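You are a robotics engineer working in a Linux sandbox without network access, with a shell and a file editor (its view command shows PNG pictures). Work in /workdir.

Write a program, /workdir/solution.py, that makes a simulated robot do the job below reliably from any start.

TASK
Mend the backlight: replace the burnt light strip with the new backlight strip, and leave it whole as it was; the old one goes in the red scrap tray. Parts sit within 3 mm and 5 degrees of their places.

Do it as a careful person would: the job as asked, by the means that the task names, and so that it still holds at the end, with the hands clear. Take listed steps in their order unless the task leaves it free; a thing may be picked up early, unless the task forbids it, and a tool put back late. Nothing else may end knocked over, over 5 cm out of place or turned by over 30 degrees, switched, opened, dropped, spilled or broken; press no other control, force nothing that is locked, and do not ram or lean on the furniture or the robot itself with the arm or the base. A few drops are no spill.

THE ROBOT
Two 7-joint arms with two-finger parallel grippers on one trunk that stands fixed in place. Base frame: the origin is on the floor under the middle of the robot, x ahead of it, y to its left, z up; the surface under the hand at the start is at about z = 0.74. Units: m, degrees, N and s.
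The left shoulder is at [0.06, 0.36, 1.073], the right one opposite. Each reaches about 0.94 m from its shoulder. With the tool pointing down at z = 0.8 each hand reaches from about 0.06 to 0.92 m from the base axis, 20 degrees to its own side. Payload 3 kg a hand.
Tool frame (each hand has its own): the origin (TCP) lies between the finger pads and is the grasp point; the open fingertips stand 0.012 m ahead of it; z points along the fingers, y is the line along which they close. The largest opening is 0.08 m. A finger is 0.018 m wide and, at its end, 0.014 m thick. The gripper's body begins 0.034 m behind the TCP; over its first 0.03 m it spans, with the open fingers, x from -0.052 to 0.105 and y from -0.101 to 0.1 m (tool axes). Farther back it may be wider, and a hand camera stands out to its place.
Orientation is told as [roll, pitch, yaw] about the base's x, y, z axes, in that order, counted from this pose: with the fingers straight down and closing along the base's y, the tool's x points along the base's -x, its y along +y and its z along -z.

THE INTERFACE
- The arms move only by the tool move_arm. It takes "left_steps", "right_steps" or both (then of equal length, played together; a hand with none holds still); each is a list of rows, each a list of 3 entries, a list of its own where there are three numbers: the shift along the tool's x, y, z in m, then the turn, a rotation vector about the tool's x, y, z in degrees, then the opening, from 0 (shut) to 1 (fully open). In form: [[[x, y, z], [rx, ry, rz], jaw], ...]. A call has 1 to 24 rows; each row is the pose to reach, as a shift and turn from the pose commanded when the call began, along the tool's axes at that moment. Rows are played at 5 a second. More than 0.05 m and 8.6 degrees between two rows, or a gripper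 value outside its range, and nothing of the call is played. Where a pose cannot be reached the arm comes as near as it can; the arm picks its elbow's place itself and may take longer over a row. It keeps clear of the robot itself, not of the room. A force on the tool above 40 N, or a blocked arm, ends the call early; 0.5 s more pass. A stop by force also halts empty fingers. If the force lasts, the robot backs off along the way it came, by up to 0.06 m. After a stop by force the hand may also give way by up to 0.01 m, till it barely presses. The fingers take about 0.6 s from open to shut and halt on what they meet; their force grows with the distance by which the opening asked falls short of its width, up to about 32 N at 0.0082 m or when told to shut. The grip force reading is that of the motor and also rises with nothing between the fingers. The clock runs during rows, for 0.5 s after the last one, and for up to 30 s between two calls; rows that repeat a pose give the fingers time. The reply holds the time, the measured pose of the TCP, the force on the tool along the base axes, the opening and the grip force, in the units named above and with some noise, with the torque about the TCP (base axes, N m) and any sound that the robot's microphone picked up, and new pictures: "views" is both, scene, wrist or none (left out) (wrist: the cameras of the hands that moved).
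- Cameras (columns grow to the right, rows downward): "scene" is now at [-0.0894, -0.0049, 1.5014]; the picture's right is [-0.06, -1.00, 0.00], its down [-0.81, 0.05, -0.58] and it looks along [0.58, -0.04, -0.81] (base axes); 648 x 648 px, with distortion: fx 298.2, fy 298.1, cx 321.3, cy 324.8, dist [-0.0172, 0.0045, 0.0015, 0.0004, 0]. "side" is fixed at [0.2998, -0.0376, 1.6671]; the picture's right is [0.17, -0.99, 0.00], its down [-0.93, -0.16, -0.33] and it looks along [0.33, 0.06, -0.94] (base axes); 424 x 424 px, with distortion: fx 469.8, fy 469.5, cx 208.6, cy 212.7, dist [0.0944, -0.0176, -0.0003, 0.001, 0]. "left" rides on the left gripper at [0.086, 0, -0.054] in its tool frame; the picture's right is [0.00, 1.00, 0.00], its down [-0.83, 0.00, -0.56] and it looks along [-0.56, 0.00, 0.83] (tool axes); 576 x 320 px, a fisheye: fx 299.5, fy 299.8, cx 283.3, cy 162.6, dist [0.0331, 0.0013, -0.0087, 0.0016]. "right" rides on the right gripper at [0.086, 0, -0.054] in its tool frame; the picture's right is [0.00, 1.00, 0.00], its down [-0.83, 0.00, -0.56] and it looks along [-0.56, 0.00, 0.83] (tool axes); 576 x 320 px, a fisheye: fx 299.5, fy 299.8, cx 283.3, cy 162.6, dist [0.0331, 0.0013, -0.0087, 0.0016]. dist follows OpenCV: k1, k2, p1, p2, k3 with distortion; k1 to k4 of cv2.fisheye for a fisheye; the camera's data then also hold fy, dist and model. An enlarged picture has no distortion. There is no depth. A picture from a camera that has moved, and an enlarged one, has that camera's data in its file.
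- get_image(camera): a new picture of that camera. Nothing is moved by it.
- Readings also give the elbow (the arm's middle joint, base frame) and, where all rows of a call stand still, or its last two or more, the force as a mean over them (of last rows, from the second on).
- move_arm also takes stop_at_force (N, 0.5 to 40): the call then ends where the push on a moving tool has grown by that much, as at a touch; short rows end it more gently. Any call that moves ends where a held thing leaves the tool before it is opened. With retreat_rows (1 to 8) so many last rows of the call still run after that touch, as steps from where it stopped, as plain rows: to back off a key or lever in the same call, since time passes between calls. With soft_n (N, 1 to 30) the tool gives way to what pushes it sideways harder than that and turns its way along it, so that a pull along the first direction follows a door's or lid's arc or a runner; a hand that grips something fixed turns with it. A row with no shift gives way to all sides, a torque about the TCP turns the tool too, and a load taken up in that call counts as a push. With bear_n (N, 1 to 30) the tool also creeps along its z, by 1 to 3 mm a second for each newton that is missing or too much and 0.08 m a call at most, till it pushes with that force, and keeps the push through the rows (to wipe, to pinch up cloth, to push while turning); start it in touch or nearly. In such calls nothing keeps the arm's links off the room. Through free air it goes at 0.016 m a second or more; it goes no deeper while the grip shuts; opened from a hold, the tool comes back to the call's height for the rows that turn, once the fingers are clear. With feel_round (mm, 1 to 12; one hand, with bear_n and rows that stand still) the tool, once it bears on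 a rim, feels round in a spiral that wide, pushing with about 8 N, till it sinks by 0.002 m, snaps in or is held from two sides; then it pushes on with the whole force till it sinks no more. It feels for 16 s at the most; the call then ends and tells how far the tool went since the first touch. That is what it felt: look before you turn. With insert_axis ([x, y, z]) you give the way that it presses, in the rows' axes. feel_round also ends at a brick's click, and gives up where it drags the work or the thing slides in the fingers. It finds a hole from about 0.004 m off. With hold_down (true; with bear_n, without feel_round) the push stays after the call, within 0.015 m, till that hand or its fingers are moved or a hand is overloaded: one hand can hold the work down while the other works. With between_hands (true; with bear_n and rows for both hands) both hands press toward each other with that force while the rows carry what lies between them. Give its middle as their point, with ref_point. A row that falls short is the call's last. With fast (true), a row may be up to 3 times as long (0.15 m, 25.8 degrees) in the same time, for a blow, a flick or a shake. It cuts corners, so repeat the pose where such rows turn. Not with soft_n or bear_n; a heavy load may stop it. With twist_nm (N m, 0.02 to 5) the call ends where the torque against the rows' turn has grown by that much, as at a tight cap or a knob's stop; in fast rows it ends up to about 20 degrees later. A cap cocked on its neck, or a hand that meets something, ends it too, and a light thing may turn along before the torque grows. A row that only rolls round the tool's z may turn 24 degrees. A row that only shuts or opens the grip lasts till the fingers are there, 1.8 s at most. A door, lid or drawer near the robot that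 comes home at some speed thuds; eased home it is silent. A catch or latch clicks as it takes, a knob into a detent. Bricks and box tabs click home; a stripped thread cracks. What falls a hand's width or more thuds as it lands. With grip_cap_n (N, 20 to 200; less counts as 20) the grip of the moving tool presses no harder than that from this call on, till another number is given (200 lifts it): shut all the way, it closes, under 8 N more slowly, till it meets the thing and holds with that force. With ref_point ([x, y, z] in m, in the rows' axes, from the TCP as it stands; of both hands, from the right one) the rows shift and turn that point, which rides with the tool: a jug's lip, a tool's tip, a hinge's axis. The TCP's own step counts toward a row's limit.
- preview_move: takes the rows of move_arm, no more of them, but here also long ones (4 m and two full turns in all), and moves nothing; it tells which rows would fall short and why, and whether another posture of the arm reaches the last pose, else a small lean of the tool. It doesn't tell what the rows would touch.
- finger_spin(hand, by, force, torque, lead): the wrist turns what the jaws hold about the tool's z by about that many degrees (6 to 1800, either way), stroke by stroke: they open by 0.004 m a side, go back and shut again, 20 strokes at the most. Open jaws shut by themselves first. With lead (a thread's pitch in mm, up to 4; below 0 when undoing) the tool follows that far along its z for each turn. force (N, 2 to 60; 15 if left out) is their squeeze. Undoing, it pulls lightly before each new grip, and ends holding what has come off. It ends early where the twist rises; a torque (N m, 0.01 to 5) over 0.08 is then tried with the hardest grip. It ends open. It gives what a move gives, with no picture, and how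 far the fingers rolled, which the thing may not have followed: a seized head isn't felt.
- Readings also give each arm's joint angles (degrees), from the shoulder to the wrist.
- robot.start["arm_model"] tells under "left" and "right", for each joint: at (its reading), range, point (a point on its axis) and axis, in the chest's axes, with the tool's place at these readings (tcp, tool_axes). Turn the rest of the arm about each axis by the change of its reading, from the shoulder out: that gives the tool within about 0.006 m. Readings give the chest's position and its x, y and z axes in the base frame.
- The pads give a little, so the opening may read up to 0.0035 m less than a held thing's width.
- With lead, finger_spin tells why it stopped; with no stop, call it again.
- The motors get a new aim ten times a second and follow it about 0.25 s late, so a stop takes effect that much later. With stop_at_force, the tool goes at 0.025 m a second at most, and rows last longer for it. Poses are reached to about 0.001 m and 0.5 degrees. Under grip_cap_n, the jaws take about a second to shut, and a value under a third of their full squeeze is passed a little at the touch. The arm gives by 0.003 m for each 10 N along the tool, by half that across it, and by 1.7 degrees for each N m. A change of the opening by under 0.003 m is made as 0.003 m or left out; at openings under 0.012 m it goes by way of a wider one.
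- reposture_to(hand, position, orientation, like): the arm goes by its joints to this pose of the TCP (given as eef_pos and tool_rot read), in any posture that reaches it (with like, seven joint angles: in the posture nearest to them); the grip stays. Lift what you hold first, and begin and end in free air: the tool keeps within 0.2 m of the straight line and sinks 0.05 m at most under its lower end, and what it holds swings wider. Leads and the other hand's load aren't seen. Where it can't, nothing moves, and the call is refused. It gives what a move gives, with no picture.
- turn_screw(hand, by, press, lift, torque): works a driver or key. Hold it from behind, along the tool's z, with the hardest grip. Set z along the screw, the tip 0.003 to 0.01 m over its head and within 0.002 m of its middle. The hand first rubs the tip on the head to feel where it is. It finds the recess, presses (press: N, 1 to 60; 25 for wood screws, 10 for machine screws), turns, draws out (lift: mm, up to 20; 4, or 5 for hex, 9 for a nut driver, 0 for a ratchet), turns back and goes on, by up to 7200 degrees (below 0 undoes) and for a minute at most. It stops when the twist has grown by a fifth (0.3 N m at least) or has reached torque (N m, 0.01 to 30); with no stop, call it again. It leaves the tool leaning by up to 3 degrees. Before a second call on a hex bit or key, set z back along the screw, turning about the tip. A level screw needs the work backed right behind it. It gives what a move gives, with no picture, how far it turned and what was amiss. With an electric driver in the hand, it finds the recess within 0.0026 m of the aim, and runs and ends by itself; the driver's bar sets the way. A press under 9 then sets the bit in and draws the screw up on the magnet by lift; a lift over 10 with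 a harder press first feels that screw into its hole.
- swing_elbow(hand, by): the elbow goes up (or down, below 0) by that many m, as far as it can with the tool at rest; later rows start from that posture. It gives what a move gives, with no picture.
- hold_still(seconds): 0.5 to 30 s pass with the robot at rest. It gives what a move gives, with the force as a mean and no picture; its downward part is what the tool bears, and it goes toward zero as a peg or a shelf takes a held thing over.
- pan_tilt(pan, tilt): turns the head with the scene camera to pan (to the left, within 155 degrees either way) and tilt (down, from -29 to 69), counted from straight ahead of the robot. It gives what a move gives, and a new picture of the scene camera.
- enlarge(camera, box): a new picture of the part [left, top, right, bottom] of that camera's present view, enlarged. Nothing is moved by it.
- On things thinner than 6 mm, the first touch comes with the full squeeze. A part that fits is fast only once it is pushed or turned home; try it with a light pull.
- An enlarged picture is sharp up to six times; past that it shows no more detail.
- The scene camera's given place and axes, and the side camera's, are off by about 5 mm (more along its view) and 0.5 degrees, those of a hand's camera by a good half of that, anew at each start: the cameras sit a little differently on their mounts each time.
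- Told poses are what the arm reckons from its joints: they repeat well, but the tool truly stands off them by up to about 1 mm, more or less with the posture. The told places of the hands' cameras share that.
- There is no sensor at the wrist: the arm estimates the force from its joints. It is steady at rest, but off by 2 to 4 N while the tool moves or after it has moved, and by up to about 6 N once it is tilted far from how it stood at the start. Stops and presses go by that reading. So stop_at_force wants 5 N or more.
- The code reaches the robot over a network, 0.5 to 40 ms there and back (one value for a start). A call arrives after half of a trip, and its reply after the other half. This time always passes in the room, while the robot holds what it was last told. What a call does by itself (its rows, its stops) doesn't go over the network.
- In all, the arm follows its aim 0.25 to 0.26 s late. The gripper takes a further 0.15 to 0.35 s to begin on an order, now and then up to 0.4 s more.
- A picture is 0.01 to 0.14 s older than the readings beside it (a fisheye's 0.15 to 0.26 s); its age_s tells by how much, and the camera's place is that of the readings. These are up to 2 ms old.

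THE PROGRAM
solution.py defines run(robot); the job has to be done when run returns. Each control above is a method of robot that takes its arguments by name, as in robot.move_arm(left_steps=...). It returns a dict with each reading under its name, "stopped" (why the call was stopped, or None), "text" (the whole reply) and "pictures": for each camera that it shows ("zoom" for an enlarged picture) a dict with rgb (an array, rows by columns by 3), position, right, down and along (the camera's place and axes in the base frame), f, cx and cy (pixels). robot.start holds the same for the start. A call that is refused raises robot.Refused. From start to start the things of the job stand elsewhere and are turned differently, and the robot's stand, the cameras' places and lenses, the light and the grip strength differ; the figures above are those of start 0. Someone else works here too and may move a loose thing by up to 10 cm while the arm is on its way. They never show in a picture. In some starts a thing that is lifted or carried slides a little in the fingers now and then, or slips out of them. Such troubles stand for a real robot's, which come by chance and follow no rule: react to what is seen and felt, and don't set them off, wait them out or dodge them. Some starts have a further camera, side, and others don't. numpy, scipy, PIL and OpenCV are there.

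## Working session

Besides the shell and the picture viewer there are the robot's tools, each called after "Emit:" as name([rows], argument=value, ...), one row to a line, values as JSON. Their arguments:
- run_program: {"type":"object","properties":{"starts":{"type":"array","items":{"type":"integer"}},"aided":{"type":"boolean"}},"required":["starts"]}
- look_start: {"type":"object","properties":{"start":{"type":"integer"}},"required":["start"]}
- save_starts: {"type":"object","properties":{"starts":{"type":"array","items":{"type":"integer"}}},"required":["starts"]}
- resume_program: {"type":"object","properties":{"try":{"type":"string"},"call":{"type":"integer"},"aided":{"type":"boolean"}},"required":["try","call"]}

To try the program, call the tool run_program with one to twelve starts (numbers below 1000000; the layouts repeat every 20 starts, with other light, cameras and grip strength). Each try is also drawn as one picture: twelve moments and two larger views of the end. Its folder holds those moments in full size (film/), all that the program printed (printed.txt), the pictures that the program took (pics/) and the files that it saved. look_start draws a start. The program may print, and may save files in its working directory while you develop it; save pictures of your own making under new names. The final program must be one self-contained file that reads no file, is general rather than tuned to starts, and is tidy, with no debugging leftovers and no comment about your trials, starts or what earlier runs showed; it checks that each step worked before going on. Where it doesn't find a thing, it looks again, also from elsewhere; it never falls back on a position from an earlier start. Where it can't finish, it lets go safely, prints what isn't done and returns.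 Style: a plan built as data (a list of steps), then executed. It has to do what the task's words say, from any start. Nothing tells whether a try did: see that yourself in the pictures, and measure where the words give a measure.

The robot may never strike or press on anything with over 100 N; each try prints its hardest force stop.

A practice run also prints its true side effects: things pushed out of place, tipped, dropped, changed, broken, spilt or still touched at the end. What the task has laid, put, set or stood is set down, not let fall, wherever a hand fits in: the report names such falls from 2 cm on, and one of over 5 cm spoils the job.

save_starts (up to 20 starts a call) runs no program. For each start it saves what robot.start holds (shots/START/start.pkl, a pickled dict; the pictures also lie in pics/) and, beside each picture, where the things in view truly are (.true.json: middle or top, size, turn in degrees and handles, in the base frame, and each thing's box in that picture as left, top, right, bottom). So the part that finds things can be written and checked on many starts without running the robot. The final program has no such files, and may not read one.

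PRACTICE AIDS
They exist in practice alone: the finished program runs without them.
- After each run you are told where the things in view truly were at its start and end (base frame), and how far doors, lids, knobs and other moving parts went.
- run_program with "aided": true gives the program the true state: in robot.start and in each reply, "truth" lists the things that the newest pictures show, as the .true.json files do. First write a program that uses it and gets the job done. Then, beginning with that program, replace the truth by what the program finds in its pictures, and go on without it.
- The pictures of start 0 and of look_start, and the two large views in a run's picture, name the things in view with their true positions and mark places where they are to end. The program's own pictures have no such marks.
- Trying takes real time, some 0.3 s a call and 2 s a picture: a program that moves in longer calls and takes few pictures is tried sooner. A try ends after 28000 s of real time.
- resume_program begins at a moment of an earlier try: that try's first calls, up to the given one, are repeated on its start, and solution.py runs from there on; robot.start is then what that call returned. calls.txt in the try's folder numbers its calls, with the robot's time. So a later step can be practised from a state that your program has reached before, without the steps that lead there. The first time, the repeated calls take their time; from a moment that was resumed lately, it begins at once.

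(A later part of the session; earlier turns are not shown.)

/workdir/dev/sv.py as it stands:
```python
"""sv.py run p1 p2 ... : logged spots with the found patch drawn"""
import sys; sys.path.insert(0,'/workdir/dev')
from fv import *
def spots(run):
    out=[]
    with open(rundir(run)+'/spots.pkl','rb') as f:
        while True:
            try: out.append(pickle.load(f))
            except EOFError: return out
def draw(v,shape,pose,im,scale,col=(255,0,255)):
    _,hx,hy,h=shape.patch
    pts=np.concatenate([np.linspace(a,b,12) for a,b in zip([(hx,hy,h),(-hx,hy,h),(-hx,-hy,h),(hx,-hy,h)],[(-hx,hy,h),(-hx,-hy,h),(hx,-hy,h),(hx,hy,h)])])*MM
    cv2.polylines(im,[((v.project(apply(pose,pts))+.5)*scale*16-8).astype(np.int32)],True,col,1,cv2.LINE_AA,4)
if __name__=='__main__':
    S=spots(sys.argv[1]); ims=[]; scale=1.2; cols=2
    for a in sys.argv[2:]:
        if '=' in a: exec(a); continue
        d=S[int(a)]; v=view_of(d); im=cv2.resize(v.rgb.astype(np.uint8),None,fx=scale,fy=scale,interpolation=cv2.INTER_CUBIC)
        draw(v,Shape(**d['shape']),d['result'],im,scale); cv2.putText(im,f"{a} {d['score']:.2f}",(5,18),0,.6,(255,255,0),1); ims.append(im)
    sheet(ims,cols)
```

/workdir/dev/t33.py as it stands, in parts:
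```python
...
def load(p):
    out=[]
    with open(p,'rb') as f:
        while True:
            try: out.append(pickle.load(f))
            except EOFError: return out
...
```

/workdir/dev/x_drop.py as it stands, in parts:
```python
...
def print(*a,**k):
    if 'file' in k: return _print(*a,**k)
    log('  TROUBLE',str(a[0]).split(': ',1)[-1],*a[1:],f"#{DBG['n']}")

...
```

```bash
cd /workdir && cat src/a_geom.py src/b_shapes.py src/c_view.py src/d_fit.py
```

```text
"""Mend the backlight: open it, swap the burnt light strip for the new one, close it again."""
import itertools
from contextlib import suppress
from dataclasses import dataclass, field, replace

import cv2
import numpy as np
from scipy.optimize import least_squares, linprog
from scipy.spatial import ConvexHull
from scipy.spatial.transform import Rotation

MM = 0.001
DEG = np.pi / 180


# ---------------------------------------------------------------- poses (4 x 4 matrices)

def frame(x=0.0, y=0.0, z=0.0, yaw=0.0, pitch=0.0, roll=0.0):
    pose = np.eye(4)
    pose[:3, :3] = Rotation.from_euler('xyz', [roll, pitch, yaw], degrees=True).as_matrix()
    pose[:3, 3] = x, y, z
    return pose


def nudge(step):
    """The pose of a shift (m) and a rotation vector (rad), six numbers in all."""
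    pose = np.eye(4)
    pose[:3, :3] = Rotation.from_rotvec(step[3:]).as_matrix()
    pose[:3, 3] = step[:3]
    return pose


def gap(a, b):
    """The shift and rotation vector that lead from pose a to pose b, in a's axes."""
    rel = np.linalg.inv(a) @ b
    return np.r_[rel[:3, 3], Rotation.from_matrix(rel[:3, :3]).as_rotvec()]


def apply(pose, points):
    return np.asarray(points) @ pose[:3, :3].T + pose[:3, 3]


def raised(pose, height):
    return frame(z=height) @ pose


def yaw_of(pose):
    return np.degrees(np.arctan2(pose[1, 0], pose[0, 0]))


def level(pose, z=None):
    """The pose without its tilt, and at another height if one is given."""
    return frame(pose[0, 3], pose[1, 3], pose[2, 3] if z is None else z, yaw_of(pose))


inv = np.linalg.inv
norm = np.linalg.norm
DOWN = frame(pitch=180)                     # the tool with its fingers straight down


# ---------------------------------------------------------------- shapes
# Each shape has its origin under its middle and its length along y. Sizes are given in mm.

def box(half_x, y0, y1, z0, z1, x=0):
    """The low and the high corner of a box."""
    return np.array([(x - half_x, y0, z0), (x + half_x, y1, z1)]) * MM


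def corners(block):
    return np.array(list(itertools.product(*block.T)))


def circle(radius, z, y=0, count=16):
    angles = np.linspace(0, 2 * np.pi, count, endpoint=False)
    return np.c_[radius * np.cos(angles), y + radius * np.sin(angles), np.full(count, z)] * MM


def walls(half_x, half_y, thick, top, notch=0):
    """Four walls, less a notch to either side of the long ones' middle."""
    return ([box(thick / 2, *span, 0, top, side * (half_x - thick / 2))
             for side in (-1, 1) for span in ((-half_y, -notch), (notch, half_y))]
            + [box(half_x, y, y + thick, 0, top) for y in (-half_y, half_y - thick)])


def ring(half_x, half_y, z, notch=0):
    """The sides of a rectangle, anticlockwise, less a notch to either side of each one's middle."""
    sides = []
    for quarter, (across, along) in enumerate([(half_x, half_y), (half_y, half_x)] * 2):
        for a, b in ((-along, -notch), (notch, along)):
            sides.append(apply(frame(yaw=90 * quarter), np.array([(across, a, z), (across, b, z)]) * MM))
    return sides


@dataclass
class Shape:
    """boxes hide what is behind them. patch tells how the shape shows from afar: its colours, and the half width,
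    half length and height of a rectangle that has them. hulls are convex pieces that show by their outline;
    rims are edges that are brighter on their left than on their right; voids are lines with no such edge.
    A side seen at a slope under gloss mirrors what is round it, and so counts as background."""
    boxes: list
    patch: tuple = None
    hulls: list = field(default_factory=list)
    rims: list = field(default_factory=list)
    voids: list = field(default_factory=list)
    gloss: float = 0.0

    @property
    def feet(self):
        """Points, 2.5 mm apart at most, that cover the ground under the shape."""
        xs, ys = (np.linspace(-half, half, int(half / 1.25) + 2) for half in self.patch[1:3])
        return np.stack(np.meshgrid(xs, ys, 0), -1).reshape(-1, 3) * MM

    def outline(self, eye):
        segments = []
        for hull in map(ConvexHull, self.hulls):
            facing = hull.equations @ [*eye, 1] > self.gloss * eye[2]
            for face, corner in np.argwhere(facing[:, None] & ~facing[hull.neighbors]):
                segments.append(hull.points[np.delete(hull.simplices[face], corner)])
        return segments

    def hides(self, eye, points):
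        """Which of the points the shape hides from the eye; all in the shape's own axes."""
        rays, hidden = np.where(np.abs(points - eye) < 1e-9, 1e-9, points - eye).T, np.zeros(len(points), bool)
        for low, high in self.boxes:
            a, b = (low + 0.05 * MM - eye)[:, None] / rays, (high - 0.05 * MM - eye)[:, None] / rays
            enter, leave = np.minimum(a, b).max(0), np.maximum(a, b).min(0)
            hidden |= (enter < leave) & (enter < 1) & (leave > 0)
        return hidden


def relief(points, things, floor):
    """The height of the top of what stands at each point: one of things, a list of (shape, pose), or the floor."""
    heights = np.full(len(points), floor)
    for shape, pose in things:
        local, boxes = apply(inv(pose), points)[:, None, :2], np.array(shape.boxes)
        over = ((local >= boxes[:, 0, :2]) & (local <= boxes[:, 1, :2])).all(2)
        heights = np.maximum(heights, np.max(over * (boxes[:, 1, 2] + pose[2, 3]), 1))
    return heights


def settle(shape, pose, things, floor):
    """The pose in which a shape comes to rest on things or on the floor; it may slope the ways in which it is long."""
    ground = relief(apply(level(pose), shape.feet), things, floor)
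    limits = [(-0.36, 0.36) if half > 20 else (0, 0) for half in shape.patch[1:3]] + [(0, None)]
    across, along, height = linprog([0, 0, 1], -(shape.feet + (0, 0, 1)), -ground, bounds=limits).x
    return level(pose, height) @ frame(pitch=-np.arctan(across) / DEG, roll=np.arctan(along) / DEG)


def bar_shape(length):
    block = box(5.9, -length / 2, length / 2, 0, 11.9)
    return Shape([block], (['black', 'slate'], 6, length / 2, 9), [corners(block)], gloss=0.3)


def disc(radius, z, y):
    return np.vstack([circle(radius * 1.04, z, y, 8), [(0, y * MM, (z + 0.01) * MM)]])


LENSES = (-104, -52, 0, 52, 104)
PINS = (78, -26)
ROWS = (-55, 0, 55)

PAN = Shape([box(95, -155, 155, 0, 4)] + walls(95, 155, 8, 27) + walls(95, 155, 3, 41, 20)
            + [box(7, -132, 132, 0, 9, x) for x in ROWS],
            (['white'], 84, 144, 33), rims=ring(95, 155, 41, 26), voids=ring(98.7, 158.7, 41, 26))
OPEN_PAN = replace(PAN, patch=(['white', 'grey'], 96, 156, 38))
LEDGE = Shape([box(95, -155, 155, 0, 27)])          # what bears the diffuser
DIFFUSER = Shape([box(91.5, -151.5, 151.5, 0, 2)] + walls(91.5, 151.5, 4, 14), (['white', 'grey'], 91.5, 151.5, 8),
                 rims=ring(91.5, 151.5, 14) + ring(87.4, 147.4, 2.1))
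SEATED_DIFFUSER = replace(DIFFUSER, rims=ring(91.5, 151.5, 14))
TRAY = Shape([box(42.5, -152.5, 152.5, 0, 4)] + walls(42.5, 152.5, 2, 22), (['red'], 43, 153, 13),
             [corners(box(42, -152, 152, 4, 22))])
LONG_BAR, SHORT_BAR = bar_shape(280), bar_shape(160)
CAP = Shape([box(4, -4, 4, 0, 10)], (['blue', 'navy'], 5.5, 5.5, 8),
            [np.vstack([circle(6.4, 0), circle(6.4, 10), circle(0.9, 15.6)])])
STRIP = Shape([box(8.5, -132, 132, 0, 2), box(7, 118, 130, 0, 10)] + [box(6, y - 6, y + 6, 0, 6.5) for y in LENSES],
              (['white', 'tan'], 8.5, 132, 3),
              [corners(box(8.5, -132, 132, 0, 2))] + [disc(1.6, 6.9, y) for y in LENSES] + [disc(2.1, 2.05, y) for y in PINS])
BURNT_STRIP = replace(STRIP, patch=(['cream', 'tan', 'brown'], 8.5, 132, 3))
RESTS = Shape([box(15, y - 4, y + 4, -10, 0) for y in (-94, 0, 94)], (['tan'], 15, 98, 0))


# ---------------------------------------------------------------- pictures

def camera_frame(picture, origin):
    """The pose with the axes of a picture's camera and this origin."""
    axes = Rotation.from_matrix(np.transpose([picture['right'], picture['down'], picture['along']]))
    return nudge(np.r_[origin, axes.as_rotvec()])


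class View:
    """A picture and its camera, at the told pose unless a better one is known.

    fingers is what of the robot shows in the picture, as a list of (shape, pose)."""

    def __init__(self, picture, pose=None, fingers=()):
        self.rgb, self.fingers = picture['rgb'].astype(np.float32), list(fingers)
        self.pose = camera_frame(picture, picture['position']) if pose is None else pose
        self.focal = np.array([picture['f'], picture.get('fy', picture['f'])])
        self.centre = np.array([picture['cx'], picture['cy']])
        self.model, self.dist = picture.get('model'), picture.get('dist')

    @property
    def eye(self):
        return self.pose[:3, 3]

    def project(self, points):
        """Pixels of points in the base frame; far outside the picture for what is behind the lens."""
        local = apply(inv(self.pose), points)
        flat = local[..., :2] / np.maximum(local[..., 2:], 1e-4)
        radius = np.maximum(norm(flat, axis=-1, keepdims=True), 1e-9)
        if self.model == 'fisheye':
            angle = np.arctan(radius)
            flat = flat * angle * np.polyval([*self.dist[::-1], 1], angle ** 2) / radius
        elif self.model:
            k1, k2, p1, p2, k3 = self.dist
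            x, y, r2 = flat[..., :1], flat[..., 1:], np.minimum(radius ** 2, 4)
            flat = flat * np.polyval([k3, k2, k1, 1], r2) + np.concatenate(
                [2 * p1 * x * y + p2 * (r2 + 2 * x * x), p1 * (r2 + 2 * y * y) + 2 * p2 * x * y], -1)
        return np.where(local[..., 2:] > 0.005, flat * self.focal + self.centre, -1e4)

    def in_line(self, pose, z):
        """The pose at another height that shows at the same place."""
        ray = pose[:3, 3] - self.eye
        return frame(*ray * (z - pose[2, 3]) / ray[2]) @ pose

    def shows(self, pixels, margin=0):
        limit = np.array(self.rgb.shape[1::-1]) - 1 - margin
        return ((pixels >= margin) & (pixels <= limit)).all(-1)

    def sees(self, points, things):
        """Which of the points are in the picture and not hidden by things, a list of (shape, pose)."""
        seen = self.shows(self.project(points), 3)
        for shape, pose in self.fingers + things:
            seen[seen] = ~shape.hides(apply(inv(pose), self.eye), apply(inv(pose), points[seen]))
        return seen


def sample(image, pixels):
    """The image's values at an array of rows by columns of pixel places."""
    return cv2.remap(image, pixels.astype(np.float32), None, cv2.INTER_CUBIC, borderMode=cv2.BORDER_REPLICATE)


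# ---------------------------------------------------------------- fitting shapes to pictures

class Edges:
    """The edges of a group of shapes that a view shows, as points in the group's own axes.

    group and blockers are lists of (shape, pose): in the group's axes, and in the base frame."""

    def __init__(self, view, group, pose, blockers, voids=False):
        self.view = view
        rows = []
        for shape, place in group:
            eye = apply(inv(pose @ place), view.eye)
            for segments, signed in ((shape.outline(eye), 0), (shape.rims, 1), (shape.voids * voids, -1)):
                for start, end in (apply(place, segment) for segment in segments):
                    count = int(np.ceil(norm(end - start) / (6 * MM)))
                    step = (end - start) / count
                    rows += [[*(start + (k + 0.5) * step), *step, signed] for k in range(count)]
        rows = np.array(rows)
        seen = view.sees(apply(pose, rows[:, :3]), blockers + [(shape, pose @ place) for shape, place in group])
        self.points, steps, self.signed, self.void = rows[seen, :3], rows[seen, 3:6], rows[seen, 6:] != 0, rows[seen, 6:] < 0
        self.crosswise = np.abs(steps[:, 1]) < 0.7 * norm(steps, axis=1)
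        spread = np.linspace(-0.45, 0.45, 9)[:, None]
        self.runs = view.project(apply(pose, self.points[:, None] + steps[:, None] * spread))
        along = self.runs[:, -1] - self.runs[:, 0]
        self.normals = along[:, ::-1] * [1, -1] / (norm(along, axis=1, keepdims=True) + 1e-9)
        self.places = np.sum(self.runs[:, 4] * self.normals, 1)
        self.weights = np.zeros(len(self.points))

    def contrast(self, reach):
        """The picture's contrast across each edge point, from -reach to reach in half pixels."""
        offsets = np.arange(-reach - 0.5, reach + 0.6, 0.5)
        if not len(self.points):
            return np.zeros((0, len(offsets) - 2))
        pixels = self.runs[:, :, None] + offsets[:, None] * self.normals[:, None, None]
        colours = sample(self.view.rgb, pixels.reshape(-1, len(offsets), 2)).reshape(*pixels.shape[:3], 3).mean(1)
        change = colours[:, 2:] - colours[:, :-2]
        wrong_way = self.signed & (change[..., 0] < 0)
        gain = np.maximum(1, 120 / (35 + colours[:, 1:-1].mean(2)))
        return norm(change, axis=2) * gain * ~wrong_way * self.view.shows(pixels[:, 4, 1:-1], 1)

    def match(self, reach):
        """Tie each point to the clearest edge of the picture near it, and weigh it by that edge's contrast."""
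        contrast = self.contrast(reach + 0.5)
        left, mid, right = contrast[:, :-2], contrast[:, 1:-1], contrast[:, 2:]
        offsets = np.arange(-reach, reach + 0.1, 0.5)
        merit = np.where((mid > left) & (mid >= right), mid, 0) * np.exp(-(offsets / reach) ** 2)
        best = np.arange(len(mid)), merit.argmax(1)
        bend = np.minimum(left[best] - 2 * mid[best] + right[best], -1e-6)
        found = merit[best] > 0
        self.places = self.places + found * (offsets[best[1]] + 0.25 * (left[best] - right[best]) / bend)
        self.weights = found * np.clip((mid[best] - 5) / 30, 0, 1) ** 0.5
        return self

    def misses(self, pose):
        """By how many pixels the points miss their places if the group has this pose."""
        return np.sum(self.view.project(apply(pose, self.points)) * self.normals, 1) - self.places

    def rates(self, pose):
        """How the misses change as the pose shifts and turns, one row for each of the six ways."""
        return np.array([self.misses(pose @ nudge(step)) - self.misses(pose) for step in np.eye(6) * 1e-5]) / 1e-5

    def hits(self, pose):
        """Which of the points lie on a clear edge."""
        return (self.weights > 0.4) & (np.abs(self.misses(pose)) < 1)

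    def best_near(self, pose, spread):
        """The pose within twice the spread that lays most points on contrast."""
        reach = 30
        contrast = self.contrast(reach)
        merit = np.pad(np.where(self.void, -0.7, 1) * contrast / (contrast + 60), ((0, 0), (1, 1)))
        middle = frame(*self.points.mean(0)) if len(merit) else np.eye(4)
        moved = lambda step: pose @ middle @ nudge(step) @ inv(middle)
        rates = np.array([self.misses(moved(step)) / 1e-4 for step in np.eye(6) * 1e-4])
        grain = spread_of(0.4, 0.4, 1, 0.7, 0.3) * max(1, (self.view.eye[2] - pose[2, 3]) / 0.2)
        counts = np.minimum(2 * spread / grain, 16).astype(int)
        steps = np.stack(np.meshgrid(*[np.linspace(-2 * s, 2 * s, 2 * n + 1) if n else [0] for s, n in zip(spread, counts)]),
                         -1).reshape(-1, 6)
        rows = np.arange(len(merit))
        scores = [merit[rows, np.clip(np.rint(2 * (part @ rates + reach) + 1), 0, 4 * reach + 2).astype(int)].sum(1)
                  for part in np.array_split(steps, 1 + len(steps) // 3000)]
        return moved(steps[np.argmax(np.concatenate(scores) - 0.1 * np.sum((steps / spread) ** 2, 1))])


def spread_of(x, y, z, tilt, turn, roll=None):
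    """How far a pose may be off, from mm and degrees."""
    return np.array([x * MM, y * MM, z * MM, tilt * DEG, (tilt if roll is None else roll) * DEG, turn * DEG])


def fit(view, group, guess, spread, blockers):
    """The pose near the guess at which the group's edges lie on the picture's, and the share that do."""
    pose = Edges(view, group, guess, blockers, voids=True).best_near(guess, spread)
    for reach in (3, 2, 1.5):
        edges = Edges(view, group, pose, blockers).match(reach)
        rates = edges.rates(pose)
        for _ in range(6):
            misses = edges.misses(pose)
            weighted = rates * edges.weights ** 2 / (0.6 ** 2 + misses ** 2)
            pose = pose @ nudge(np.linalg.solve(weighted @ rates.T + np.diag(spread ** -2.0),
                                                gap(pose, guess) / spread ** 2 - weighted @ misses))
    return pose, edges.hits(pose).sum() / max(len(edges.points), 6)


def ends_show(view, shape, pose, blockers):
    """Whether a fitted shape ends where it should: its sides fit just as well when it has slid along them."""
    edges = Edges(view, [(shape, np.eye(4))], pose, blockers).match(1.5)
    return 2 * edges.hits(pose)[edges.crosswise].sum() >= edges.crosswise.sum()


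def best_of(fits):
    return max(fits, key=lambda result: result[1])


def calibrate(views, group, guess):
    """The true pose of a hand's camera in the axes of its supposed one, and the group's pose, from several views.

    Also gives the share of the edges that fit in the worst view."""
    spread = np.r_[spread_of(3, 3, 3, 0.3, 0.3), spread_of(20, 20, 0.1, 0.05, 5)]
    guesses = [guess @ frame(*shift) for shift in itertools.product((-0.006, 0.006), repeat=3)]
    poses, supports = zip(*[best_of(fit(view, group, near, spread_of(4, 4, 4, 0.3, 1.5), []) for near in guesses)
                            for view in views])
    edges = [Edges(view, group, pose, []).match(2) for view, pose in zip(views, poses)]

    def costs(x):
        fix, pose = nudge(x[:6] * spread[:6]), guess @ nudge(x[6:] * spread[6:])
        seen_as = [view.pose @ inv(view.pose @ fix) @ pose for view in views]
        return np.concatenate([0.3 * e.weights * (e.misses(a) - e.misses(b)) for e, a, b in zip(edges, seen_as, poses)] + [x])

    x = least_squares(costs, np.zeros(12)).x * spread
    return nudge(x[:6]), guess @ nudge(x[6:]), min(supports)
```

```bash
cd /workdir && cat src/e_spot.py src/f_arm.py
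```

```text
# ---------------------------------------------------------------- spotting shapes by their colour
# Colours are logarithms of red over green, of blue over green and of brightness, less those of the green board.

COLOURS = dict(board=(0, 0, 0), shade=(0, 0, -0.5), table=(0.15, 0.29, 0.2), grey=(0.32, 0.13, 0.1), white=(0.33, 0.11, 0.78),
               black=(0.35, 0.13, -0.6), slate=(0.33, 0.11, -0.2), tan=(0.4, -0.14, 0.63), red=(1.18, 0, -0.2),
               blue=(0.03, 0.29, 0.42), navy=(0.03, 0.29, -0.2))
SCORCHES = dict(cream=(0.36, -0.01, 0.65), brown=(0.62, -0.21, -0.34))       # told from the others only when sought
CELL = 2 * MM


def likeness(view, names):
    """For each pixel, how surely it has one of the named colours."""
    red, green, blue = cv2.split(np.log(cv2.GaussianBlur(view.rgb, (0, 0), 0.7) + 8))
    tones = np.dstack([red - green, blue - green, (red + green + blue) / 3])
    board = (red < green - 0.15) & (blue < green) & (red + blue < 2 * green - 0.35)
    tones -= np.median(tones[board], 0) if board.mean() > 0.005 else (-0.33, -0.13, 4.6)
    palette = {**COLOURS, **{name: SCORCHES[name] for name in names if name in SCORCHES}}
    distances = np.dstack([(tones - np.float32(colour)) ** 2 @ np.float32([100, 100, 11]) for colour in palette.values()])
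    odds = np.exp(distances.min(2, keepdims=True) - distances)
    return odds @ np.isin(list(palette), names) / odds.sum(2)


def spot(view, shape, near, things, reach=0.15):
    """The level pose within reach of near, and at its height, where the shape shows best; and how well, from 0 to 1.

    What other things hide is left out, and so are those of its colour. Of its two ways round, it gives the nearer."""
    names, half_x, half_y, height = shape.patch
    count = int((np.hypot(half_x, half_y) + 12) * MM / CELL)
    cells = np.moveaxis(np.mgrid[-count:count + 1, -count:count + 1], 0, -1) * CELL / MM
    steps = np.arange(-reach - count * CELL, reach + count * CELL, CELL)
    places = near[:3, 3] + np.stack(np.meshgrid(steps, steps, height * MM, indexing='ij'), -1)[:, :, 0]
    alike = [(other, pose) for other, pose in things if other.patch[0][0] == names[0]]
    seen = view.sees(places, things) & view.sees(2 * places - view.eye, alike)
    seen = cv2.erode(seen.astype(np.uint8), np.ones((5, 5)))
    signal = sample(likeness(view, names), view.project(places)) * seen - (0.5 if shape is CAP else 0.5 * seen)
    farness = np.hypot(steps[:, None], steps)
    farness = 0.4 * farness + (farness > reach)
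    found = []
    for yaw in yaw_of(near) + (np.arange(-90, 90, 1.5) if half_y > half_x else np.zeros(1)):
        outside = np.max(np.abs(cells @ frame(yaw=yaw)[:2, :2]) - (half_x, half_y), -1)
        core = np.clip(0.5 - outside / 2, 0, 1)
        border = np.clip(4.5 - outside / 2, 0, 1) - core
        scores = cv2.filter2D(signal, -1, core / core.sum() - border / border.sum(), borderType=cv2.BORDER_CONSTANT)
        best = np.unravel_index(np.argmax(scores - farness), scores.shape)
        found.append((scores[best] - farness[best], frame(*places[best][:2], near[2, 3], yaw), scores[best]))
    return max(found, key=lambda entry: entry[0])[1:]


def bar_ends_show(view, shape, pose):
    """Whether the ground shows just beyond an end of a fitted bar, and not just short of it."""
    points = apply(pose, np.array([[(0, end * (shape.patch[2] + off), 12) for off in (-3, 3)] for end in (-1, 1)]) * MM)
    short_of, beyond = sample(likeness(view, ['board', 'shade', 'table']), view.project(points)).T
    return np.any(view.sees(points, []).all(1) & (beyond > short_of + 0.4))


def yellowness(view, pose, points):
    """How yellow the view is at most of these points, given in mm in the axes of a pose."""
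    colours = sample(view.rgb, view.project(apply(pose, np.array([points]) * MM)))[0] + 8
    return np.median(np.log(colours[:, 0] / colours[:, 2]))


def plug_ahead(view, pose):
    """The pose of a strip, turned if need be so that the end with the tan plug lies at its +y."""
    plug = [(x, y, 10) for x in (-3, 0, 3) for y in (121, 124, 127)]
    return max((pose, pose @ frame(yaw=180)), key=lambda way: yellowness(view, way, plug))


def blue_patch(view, point):
    """The pixels, four to each of the picture's, of the blue patch that is nearest to a point; None if there is none."""
    window = view.project(point) + np.moveaxis(np.mgrid[-50:50:0.5, -50:50:0.5], 0, -1)
    blueness = cv2.GaussianBlur(np.log(np.maximum(sample(view.rgb, window), 0) + 8) @ [-1, -1, 2], (0, 0), 1.5)
    ground, top = np.percentile(blueness, (50, 97.5))
    count, labels = cv2.connectedComponents(np.uint8(blueness > max(ground + 0.2, (ground + top) / 2, top - 0.27)))
    patches = [window[labels == label] for label in range(1, count) if np.sum(labels == label) > 800]
    return min(patches, key=lambda patch: norm(patch.mean(0) - view.project(point)), default=None)


def outline_of(pixels):
    """The middle and the form of the outline round some pixels: Fourier terms of how far they reach each way."""
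    terms = np.fft.rfft(np.max(pixels @ circle(1 / MM, 0, count=48)[:, :2].T, 0)) / 24
    return np.array([terms[1].real, terms[1].imag]), terms[2:9] / terms[0]


def stance(view, patch, near):
    """How a support pin that shows as a patch lies, at the height of a pose near it.

    Gives its x and y, and the yaw that turns +y toward its tip, or None if it stands."""
    middle, form = outline_of(patch)

    def outline(place, yaw, tilt):
        pose = frame(*place, near[2, 3] + 0.0075, yaw or 0, roll=-tilt) @ frame(z=-0.0078)
        return outline_of(view.project(apply(pose, CAP.hulls[0])))

    def centred(*way):
        return least_squares(lambda place: outline(place, *way)[0] - middle, near[:2, 3], x_scale=MM).x

    place = centred(None, 0)
    ways = [(None, 0)] + list(itertools.product(range(-180, 180, 6), (90, 132)))        # on its side, or on its cone
    way = min(ways, key=lambda way: norm(outline(place, *way)[1] - form) + 0.01 * (way[1] > 0))
    return *centred(*way), way[0]


# ---------------------------------------------------------------- the arms

SLOP = np.diag(spread_of(0.4, 0.4, 0.4, 0.15, 0.15) ** 2)       # how a tool's reading scatters round its aim


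class Trouble(Exception):
    """A step did not go as it should."""


class Link:
    """The robot, with its latest readings."""

    def __init__(self, robot):
        self.robot, self.readings, self.sounds = robot, robot.start, ''
        self.arms = Arm(self, 'left'), Arm(self, 'right')

    def call(self, control, **arguments):
        reply = getattr(self.robot, control)(**arguments)
        self.readings = {**self.readings, **reply}
        self.sounds += ''.join(line for line in reply['text'].splitlines() if line.startswith('heard'))
        return reply

    @property
    def snapped(self):
        """Whether a push fit has been heard to go on, and not to come off since."""
        return self.sounds.rfind('snap') > self.sounds.rfind('pop')

    def lose_aims(self):
        """After a stop, the poses commanded are the measured ones."""
        for arm in self.arms:
            arm.aim, arm.doubt = arm.pose, SLOP


class Arm:
    """One arm. aim is the pose last commanded, round which the tool sticks and slips; doubt is its covariance."""

    def __init__(self, link, side):
        self.link, self.side = link, side
        self.out = 1 if side == 'left' else -1
        self.model = link.robot.start['arm_model'][side]
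        self.shoulder = np.add(self.model['point'][0], link.readings['chest position'])
        self.aim, self.origin, self.doubt = self.pose, self.pose, SLOP
        self.opening = min(self.width, 0.08)
        picture = link.robot.start['pictures'][side]
        self.mount = inv(camera_frame(picture, self.pose[:3, 3])) @ View(picture).pose
        self.fix, self.board = np.eye(4), None

    def reading(self, name):
        return self.link.readings[f'{self.side}_{name}']

    @property
    def pose(self):
        return frame(*self.reading('eef_pos'), *self.reading('tool_rot')[::-1]) @ DOWN

    @property
    def width(self):
        return self.reading('gripper_width')

    @property
    def push(self):
        """The upward force on the tool."""
        return self.reading('wrist_force')[2]

    def advance(self, step, slop):
        """Note that the aim has made a step. A doubt of its axes turns into one of its place on the way."""
        back = inv(nudge(step))
        carry = np.kron(np.eye(2), back[:3, :3])
        carry[:3, 3:] = np.cross(np.eye(3), back[:3, 3]) @ back[:3, :3]
        self.aim, self.doubt = self.aim @ nudge(step), carry @ self.doubt @ carry.T + slop

    def move(self, goal, speed=0.2, rest=0, bump=False, **options):
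        """Go straight to a pose. Gives the reply; its 'stopped' is set only by a touch that was asked for."""
        while True:
            self.origin, way = self.aim, gap(self.aim, goal)
            count = int(np.ceil(max(norm(way[:3]) * 5 / speed, norm(way[3:]) / (8 * DEG), 0.5)))
            played = min(count, 24 - rest)
            shares = [k / count for k in range(1, played + 1)] + [1] * (rest if played == count else 0)
            rows = [[(way[:3] * share).tolist(), (way[3:] * share / DEG).tolist(), self.opening / 0.08] for share in shares]
            reply = self.link.call('move_arm', **{f'{self.side}_steps': rows}, **options)
            stopped = reply['stopped']
            if stopped and 'stop_at_force' in options and 'the force on the tool' in stopped:
                self.advance(way * (gap(self.aim, self.pose)[:3] @ way[:3]) / (way[:3] @ way[:3]), SLOP / 2)
                return reply
            if stopped or 'out of reach' in reply['text']:
                self.link.lose_aims()
                if bump and 'passed its limit' in str(stopped):
                    return reply
                raise Trouble(stopped or f'the {self.side} arm cannot reach')
            self.advance(way * played / count, SLOP / 25)
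            if played == count:
                return reply

    def trail(self):
        """The poses that the tool passed on the last 40 mm of its latest move."""
        back = gap(self.pose, self.origin)
        return [self.pose @ nudge(back * length / norm(back[:3])) for length in (0.01, 0.02, 0.03, 0.04) if length < norm(back[:3])]

    def glide(self, goal, speed=0.2, rest=0):
        """Move through free air, where the tool's reading also tells where the aim truly lies."""
        self.move(goal, speed, rest)
        miss = gap(self.aim, self.pose)
        if miss @ inv(self.doubt + SLOP) @ miss > 50:
            self.doubt = 30 * SLOP
        gain = self.doubt @ inv(self.doubt + SLOP)
        self.aim, self.doubt = self.aim @ nudge(gain @ miss), self.doubt - gain @ self.doubt

    def rise_to(self, height, speed=0.2):
        if self.aim[2, 3] < height:
            self.glide(raised(self.aim, height - self.aim[2, 3]), speed)

    def unfold(self, height):
        """Rise to a height, and draw away from the shoulder, near which the arm would meet itself."""
        with suppress(Trouble):
            self.rise_to(height, 0.1)
        away = (self.aim[:3, 3] - self.shoulder)[:2]
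        if norm(away) < 0.37:
            self.glide(frame(*away * (0.39 / norm(away) - 1), max(height - self.aim[2, 3], 0)) @ self.aim, 0.1)

    def travel(self, goal, height):
        """Go to a pose with the empty hand, crossing at this height or over it."""
        self.rise_to(height)
        if abs(gap(self.aim, goal)[5]) > 145 * DEG:         # the short way round may lie past the wrist's limit
            self.glide(frame(*self.aim[:3, 3], -55 * self.out) @ DOWN)
        if goal[2, 3] < height:
            self.glide(raised(goal, height - goal[2, 3]))
        self.glide(goal)

    def handy(self, pose):
        """Of a tool pose and the same half a turn round, the one that the wrist reaches with ease."""
        return pose if -40 <= -self.out * yaw_of(pose @ DOWN) < 140 else pose @ frame(yaw=180)

    def touch(self, goal, force=5, speed=0.008):
        """Feel the way to a pose; tells whether something was met."""
        return bool(self.move(goal, speed, stop_at_force=force)['stopped'])

    def set_jaws(self, opening):
        self.opening = opening
        for _ in range(3):
            if not self.move(self.aim, rest=1, bump=True)['stopped']:
                break

    def look(self):
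        """A picture from the hand's camera, once the hand is at rest.

        The camera's place is reckoned from the tool's, so that a steady error of that reading cancels out."""
        self.link.call('hold_still', seconds=0.6)
        picture = self.link.call('get_image', camera=self.side)['pictures'][self.side]
        return View(picture, camera_frame(picture, self.pose[:3, 3]) @ self.mount @ self.fix, [self.fingers()])

    def fingers(self):
        """The fingers, as something that hides what is behind them."""
        half = self.width / MM / 2
        boxes = [box(10, *sorted((side * (half - 1), side * (half + 17))), -12, 13) for side in (-1, 1)]
        boxes += [box(12, *sorted((side * (half + 3), side * (half + 45))), -50, -8) for side in (-1, 1)]
        return Shape(boxes), self.pose

    def links(self, angles):
        """The tool's pose and the places of the joints at these joint angles."""
        pose, joints = frame(*self.link.readings['chest position']), []
        for axis, point, turn in zip(self.model['axis'], self.model['point'], np.subtract(angles, self.model['at'])):
            joints.append(apply(pose, point))
            pose = pose @ frame(*point) @ nudge(np.r_[0, 0, 0, np.multiply(axis, turn * DEG)]) @ inv(frame(*point))
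        tool = frame(*self.model['tcp'])
        tool[:3, :3] = np.transpose(self.model['tool_axes'])
        return pose @ tool, joints

    def elbow_out_angles(self, goal):
        """Joint angles that reach a pose with the elbow swung 40 degrees away from the other arm."""
        def misses(angles):
            tool, joints = self.links(angles)
            reach, elbow = joints[5] - joints[1], joints[3] - joints[1]
            left = np.cross([0, 0, 1], reach)
            swing = np.arctan2(self.out * elbow @ left, elbow @ np.cross(reach / norm(reach), left))
            return np.r_[gap(tool, goal) * [1000, 1000, 1000, 300, 300, 300], 0.2 * (swing / DEG - 40)]

        low, high = np.transpose(self.model['range'])
        low[1] = 0
        start = [-10, 35, 40, 120, -35, 45, 20 + 0.9 * self.out * yaw_of(goal @ DOWN)]
        return least_squares(misses, start, bounds=(low + 4, high - 4)).x

    def swing(self, goal):
        """Go to a pose well above the work with the elbow out, which leaves room for the other arm."""
        orientation = Rotation.from_matrix((goal @ DOWN)[:3, :3]).as_euler('xyz', degrees=True)
        for _ in range(2):
            try:
                reply = self.link.call('reposture_to', hand=self.side, position=goal[:3, 3].tolist(),
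                                       orientation=orientation.tolist(), like=self.elbow_out_angles(goal).tolist())
            except self.link.robot.Refused:
                self.glide(goal)
                continue
            if reply['stopped']:
                self.link.lose_aims()
                raise Trouble(reply['stopped'])
            self.aim, self.doubt = goal, SLOP / 10
            return
```

```bash
cd /workdir && ls; ls shots | head -30; python - <<'E'
import json,glob
f=sorted(glob.glob('shots/0/pics/*scene*.true.json'))[0]
d=json.load(open(f))
print(json.dumps(d)[:3000])
E
cat dev/t54.py; cat mkd.sh; cat dev/x_drop.py
```

```text
dev
e1.py
e10.py
e11.py
e12.py
e13.py
e14.py
e2.py
e20.py
e3.py
e4.py
e5.py
e6.py
e7.py
e8.py
e9.py
lg.py
lg.sh
lib.py
lst.py
mk.sh
mkd.sh
pics
runs
sheet.py
shots
solution.py
src
src_v1
src_v2
src_v3
src_v4
src_v5
src_v6
src_v7
src_v8
start0
tr.py
v
0
1
10
11
12
13
14
15
16
17
18
19
2
3
4
5
6
7
8
9
{"time_s": 0.0, "things": [{"name": "new backlight strip", "centre": [0.617, 0.085, 0.763], "size": [0.264, 0.017, 0.01], "yaw": 0.0, "tilt": 0, "foot_top_z": [0.758, 0.768], "box": [277, 258, 284, 316]}, {"name": "framed diffuser", "centre": [0.647, -0.14, 0.782], "size": [0.303, 0.183, 0.014], "yaw": -90.0, "tilt": 0, "foot_top_z": [0.775, 0.789], "box": [301, 250, 396, 292]}, {"name": "long rim bar", "centre": [0.556, -0.14, 0.786], "size": [0.28, 0.012, 0.012], "yaw": -90.0, "tilt": 0, "foot_top_z": [0.78, 0.792], "box": [306, 285, 392, 294]}, {"name": "long rim bar", "centre": [0.738, -0.14, 0.786], "size": [0.28, 0.012, 0.012], "yaw": -90.0, "tilt": 0, "foot_top_z": [0.78, 0.792], "box": [305, 249, 382, 256]}, {"name": "short rim bar", "centre": [0.647, 0.012, 0.786], "size": [0.012, 0.16, 0.012], "yaw": -90.0, "tilt": 0, "foot_top_z":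 [0.78, 0.792], "box": [300, 255, 305, 291]}, {"name": "short rim bar", "centre": [0.647, -0.291, 0.786], "size": [0.012, 0.16, 0.012], "yaw": -90.0, "tilt": 0, "foot_top_z": [0.78, 0.792], "box": [383, 251, 397, 287]}, {"name": "backlight scrap", "top": [0.617, 0.195, 0.752], "size": [0.079, 0.299], "yaw": -90.0}, {"name": "red scrap tray", "centre": [0.617, 0.195, 0.759], "size": [0.085, 0.305, 0.022], "yaw": -90.0, "tilt": 0, "foot_top_z": [0.748, 0.77], "box": [230, 253, 264, 324]}, {"name": "repair board", "centre": [0.617, -0.17, 0.749], "size": [0.9, 0.34, 0.018], "yaw": -90.0, "tilt": 0, "foot_top_z": [0.74, 0.758], "box": [217, 247, 501, 332]}, {"name": "backlight pan", "centre": [0.647, -0.14, 0.768], "size": [0.31, 0.19, 0.041], "yaw": -90.0, "tilt": 0, "foot_top_z": [0.748, 0.789], "box": [301, 249, 397, 300]}, {"name": "yellow cloth", "centre": [0.82, 0.434, 0.76], "corners": [[0.727, 0.504, 0.741], [0.747, 0.402, 0.749], [0.882, 0.339, 0.741], [0.861, 0.514, 0.762]], "top_z": 0.798, "own_corners": [[0.727, 0.504, 0.741], [0.762, 0.402, 0.741], [0.882, 0.339, 0.741], [0.813, 0.52, 0.758]], "lies_open": 0.22, "box": [167, 233, 218, 271]}]}
"""offline sightings for astray strips"""
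import sys; sys.path.insert(0,'/workdir/dev')
from sv import *
from multiprocessing import Pool
cv2.setNumThreads(1)
np.set_printoptions(precision=2,suppress=True,linewidth=200)
def job_for(e,shape):
    things=[(Shape(**s),p) for s,p in e['blockers']]
    j=Job.__new__(Job); j.pan=j.bench=things[-3][1]; j.caps=[]; j.diffuser=None
    j.surroundings=lambda part:things
    j.placed=lambda *b:[t for t in things[:-3] if not(abs(apply(inv(j.pan),t[1][:3,3])[0])<.06 and abs(apply(inv(j.pan),t[1][:3,3])[1])<.1 and t[1][2,3]<j.pan[2,3]+.012)]
    return j
def one(a):
    run,k=a; e=spots(run)[k]; v=view_of(e)
    things=e['blockers']; 
    row=[x for x in ROWS if not any(abs(apply(inv(things[-3][1]),p[:3,3])[0]-x*MM)<.002 and abs(apply(inv(things[-3][1]),p[:3,3])[1])<.002 and s['patch'][1]==8.5 for s,p in things)]
    j=job_for(e,None)
    other=[p for s,p in things if s['patch'][1]==8.5 and norm(apply(inv(j.pan),p[:3,3])[:2]-(-.03,.225))<.12]
    burnt=bool(other) and norm(apply(inv(j.pan),other[0][:3,3])[:2]-(-.03,.225))<.06 and k<BK.get(run,1e9)
    t=[t for t in e['truth'] if ('burnt' if burnt else 'new back') in t['name']][0]
    part=Part('s',BURNT if burnt else LIGHT,None,np.eye(4),frame((row+[0])[0]*MM,0,.009)); part.pose=e['near']
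    sc=[spot(v,part.kind.shape,level(e['near'],j.board+h),j.surroundings(part)) for h in (0,.015,.03,.045)]
    ps=j.sightings(part,v,e['near'])
    err=lambda p:np.r_[(np.array(t['centre'][:2])-p[:2,3])*1e3,(t['yaw']-yaw_of(p))%180-90]
    return f"{run} {k} {'B' if burnt else 'N'} tilt {t['tilt']} old={e['score']:.2f} "+' '.join(f'{s:.2f}/{norm(err(p)[:2]):.0f}' for p,s in sc)+(f" -> {np.round(err(ps[0]))} z={(ps[0][2,3]-j.board)*1e3:.0f} roll {np.degrees(np.arcsin(ps[0][2,1])):.0f}" if ps else ' -> none')
BK={}
jobs=[]
for r in (34,38):
  for d in sorted(glob.glob(f'/workdir/runs/{r:03d}_*')):
    run=f"{r}:{d.split('start')[1]}"; S=spots(run)
    ks=[k for k,e in enumerate(S) if e['shape']['patch'][1]==8.5 and len(e['blockers'])>4 and abs(e['near'][2,3]-e['blockers'][-3][1][2,3])<.002]
    jobs+=[(run,k) for k in (ks[:8] if r==38 else ks[:1]+[k for k in ks if (run,k) in (("34:1",98),("34:5",45))])]
with Pool(2) as p:
    for r in p.imap(one,jobs): print(r)
#!/bin/bash
cat /workdir/src/*.py /workdir/dev/z_debug.py "$@" > /workdir/solution.py; python -m pyflakes /workdir/solution.py 2>/dev/null; python -c "import sys; sys.path.insert(0,'/workdir'); import solution"

# experiment: let carried parts fall at random moments, go on after failed steps
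DROP=dict(p=.25,seed=6,only=None,upto=None)
_take=Job.take_along
def take_along(self,part,at):
    was=part.astray and part.trail is not None and DBG.get('dropped') is part
    _take(self,part,at)
    if 'rng' not in DBG: DBG['rng']=np.random.default_rng([DROP['seed'],int(abs(sum(self.link.robot.start['pictures']['scene']['position']))*1e6)])
    rng=DBG['rng']; DBG['plan']=None
    if DBG.get('dropped') is not part and rng.random()<DROP['p'] and (not DROP['only'] or any(k in part.name for k in DROP['only'])):
        DBG['plan']=[part,rng.choice(['up','across','down'],p=[.3,.4,.3]),rng.uniform(0.15,1)]
Job.take_along=take_along
_bring=Job.bring
def bring(self,part,pose,speed=0.1):
    arm=part.arm; goal=pose@inv(part.in_hand); d=(goal-arm.aim)[:3,3]; pl=DBG.get('plan')
    phase='across' if norm(d[:2])>0.03 else 'up' if d[2]>0.005 else 'down' if d[2]<-0.004 else None
    if not pl or pl[0] is not part or pl[1]!=phase: return _bring(self,part,pose,speed)
    DBG['plan']=None; DBG['dropped']=part
    way=gap(arm.aim,goal); count=int(np.ceil(max(norm(way[:3])*5/speed,norm(way[3:])/(8*DEG)))); k=int(np.ceil(count*pl[2]))
    arm.origin=arm.aim
    rows=[[(way[:3]*min(i/count,1)).tolist(),(way[3:]*min(i/count,1)/DEG).tolist(),0 if i<k else (part.kind.widths[1]+.006)/.08] for i in range(1,k+3)]
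    self.link.call('move_arm',**{arm.side+'_steps':rows[-24:] if len(rows)<=24 else rows[:21]+[r[:2]+[rows[-1][2]] for r in rows[21:24]]})
    self.link.call('move_arm',**{arm.side+'_steps':[[[0,0,0],[0,0,0],0]]*2})
    self.link.lose_aims()
    log('  DROP',part.name,phase,f'{pl[2]:.2f}',np.round((inv(self.bench)@self.place_of(part))[:3,3]*1e3).astype(int).tolist(),round(yaw_of(self.place_of(part))),f"#{DBG['n']}")
    raise Trouble('dropped')
Job.bring=bring
_co=Job.carry_out
def carry_out(self,name,action,*a):
    DBG['dropped']=None
    if not _co(self,name,action,*a):
        log('  GAVE UP',name); DBG['plan']=None
        DBG['gave']=DBG.get('gave',0)+1
        if DBG['gave']>1 or any(k in name for k in ('take off','find the','calib','let go')): return False
        _co(self,'let go',self.give_up)
    return True
Job.carry_out=carry_out

def print(*a,**k):
    if 'file' in k: return _print(*a,**k)
    log('  TROUBLE',str(a[0]).split(': ',1)[-1],*a[1:],f"#{DBG['n']}")

_plan=Job.plan
Job.plan=lambda self:_plan(self)[:DROP.get('upto',-5)]


wrap('roll_over',before=lambda j,p:log('  ROLL',p.name,f"#{DBG['n']}"))
```

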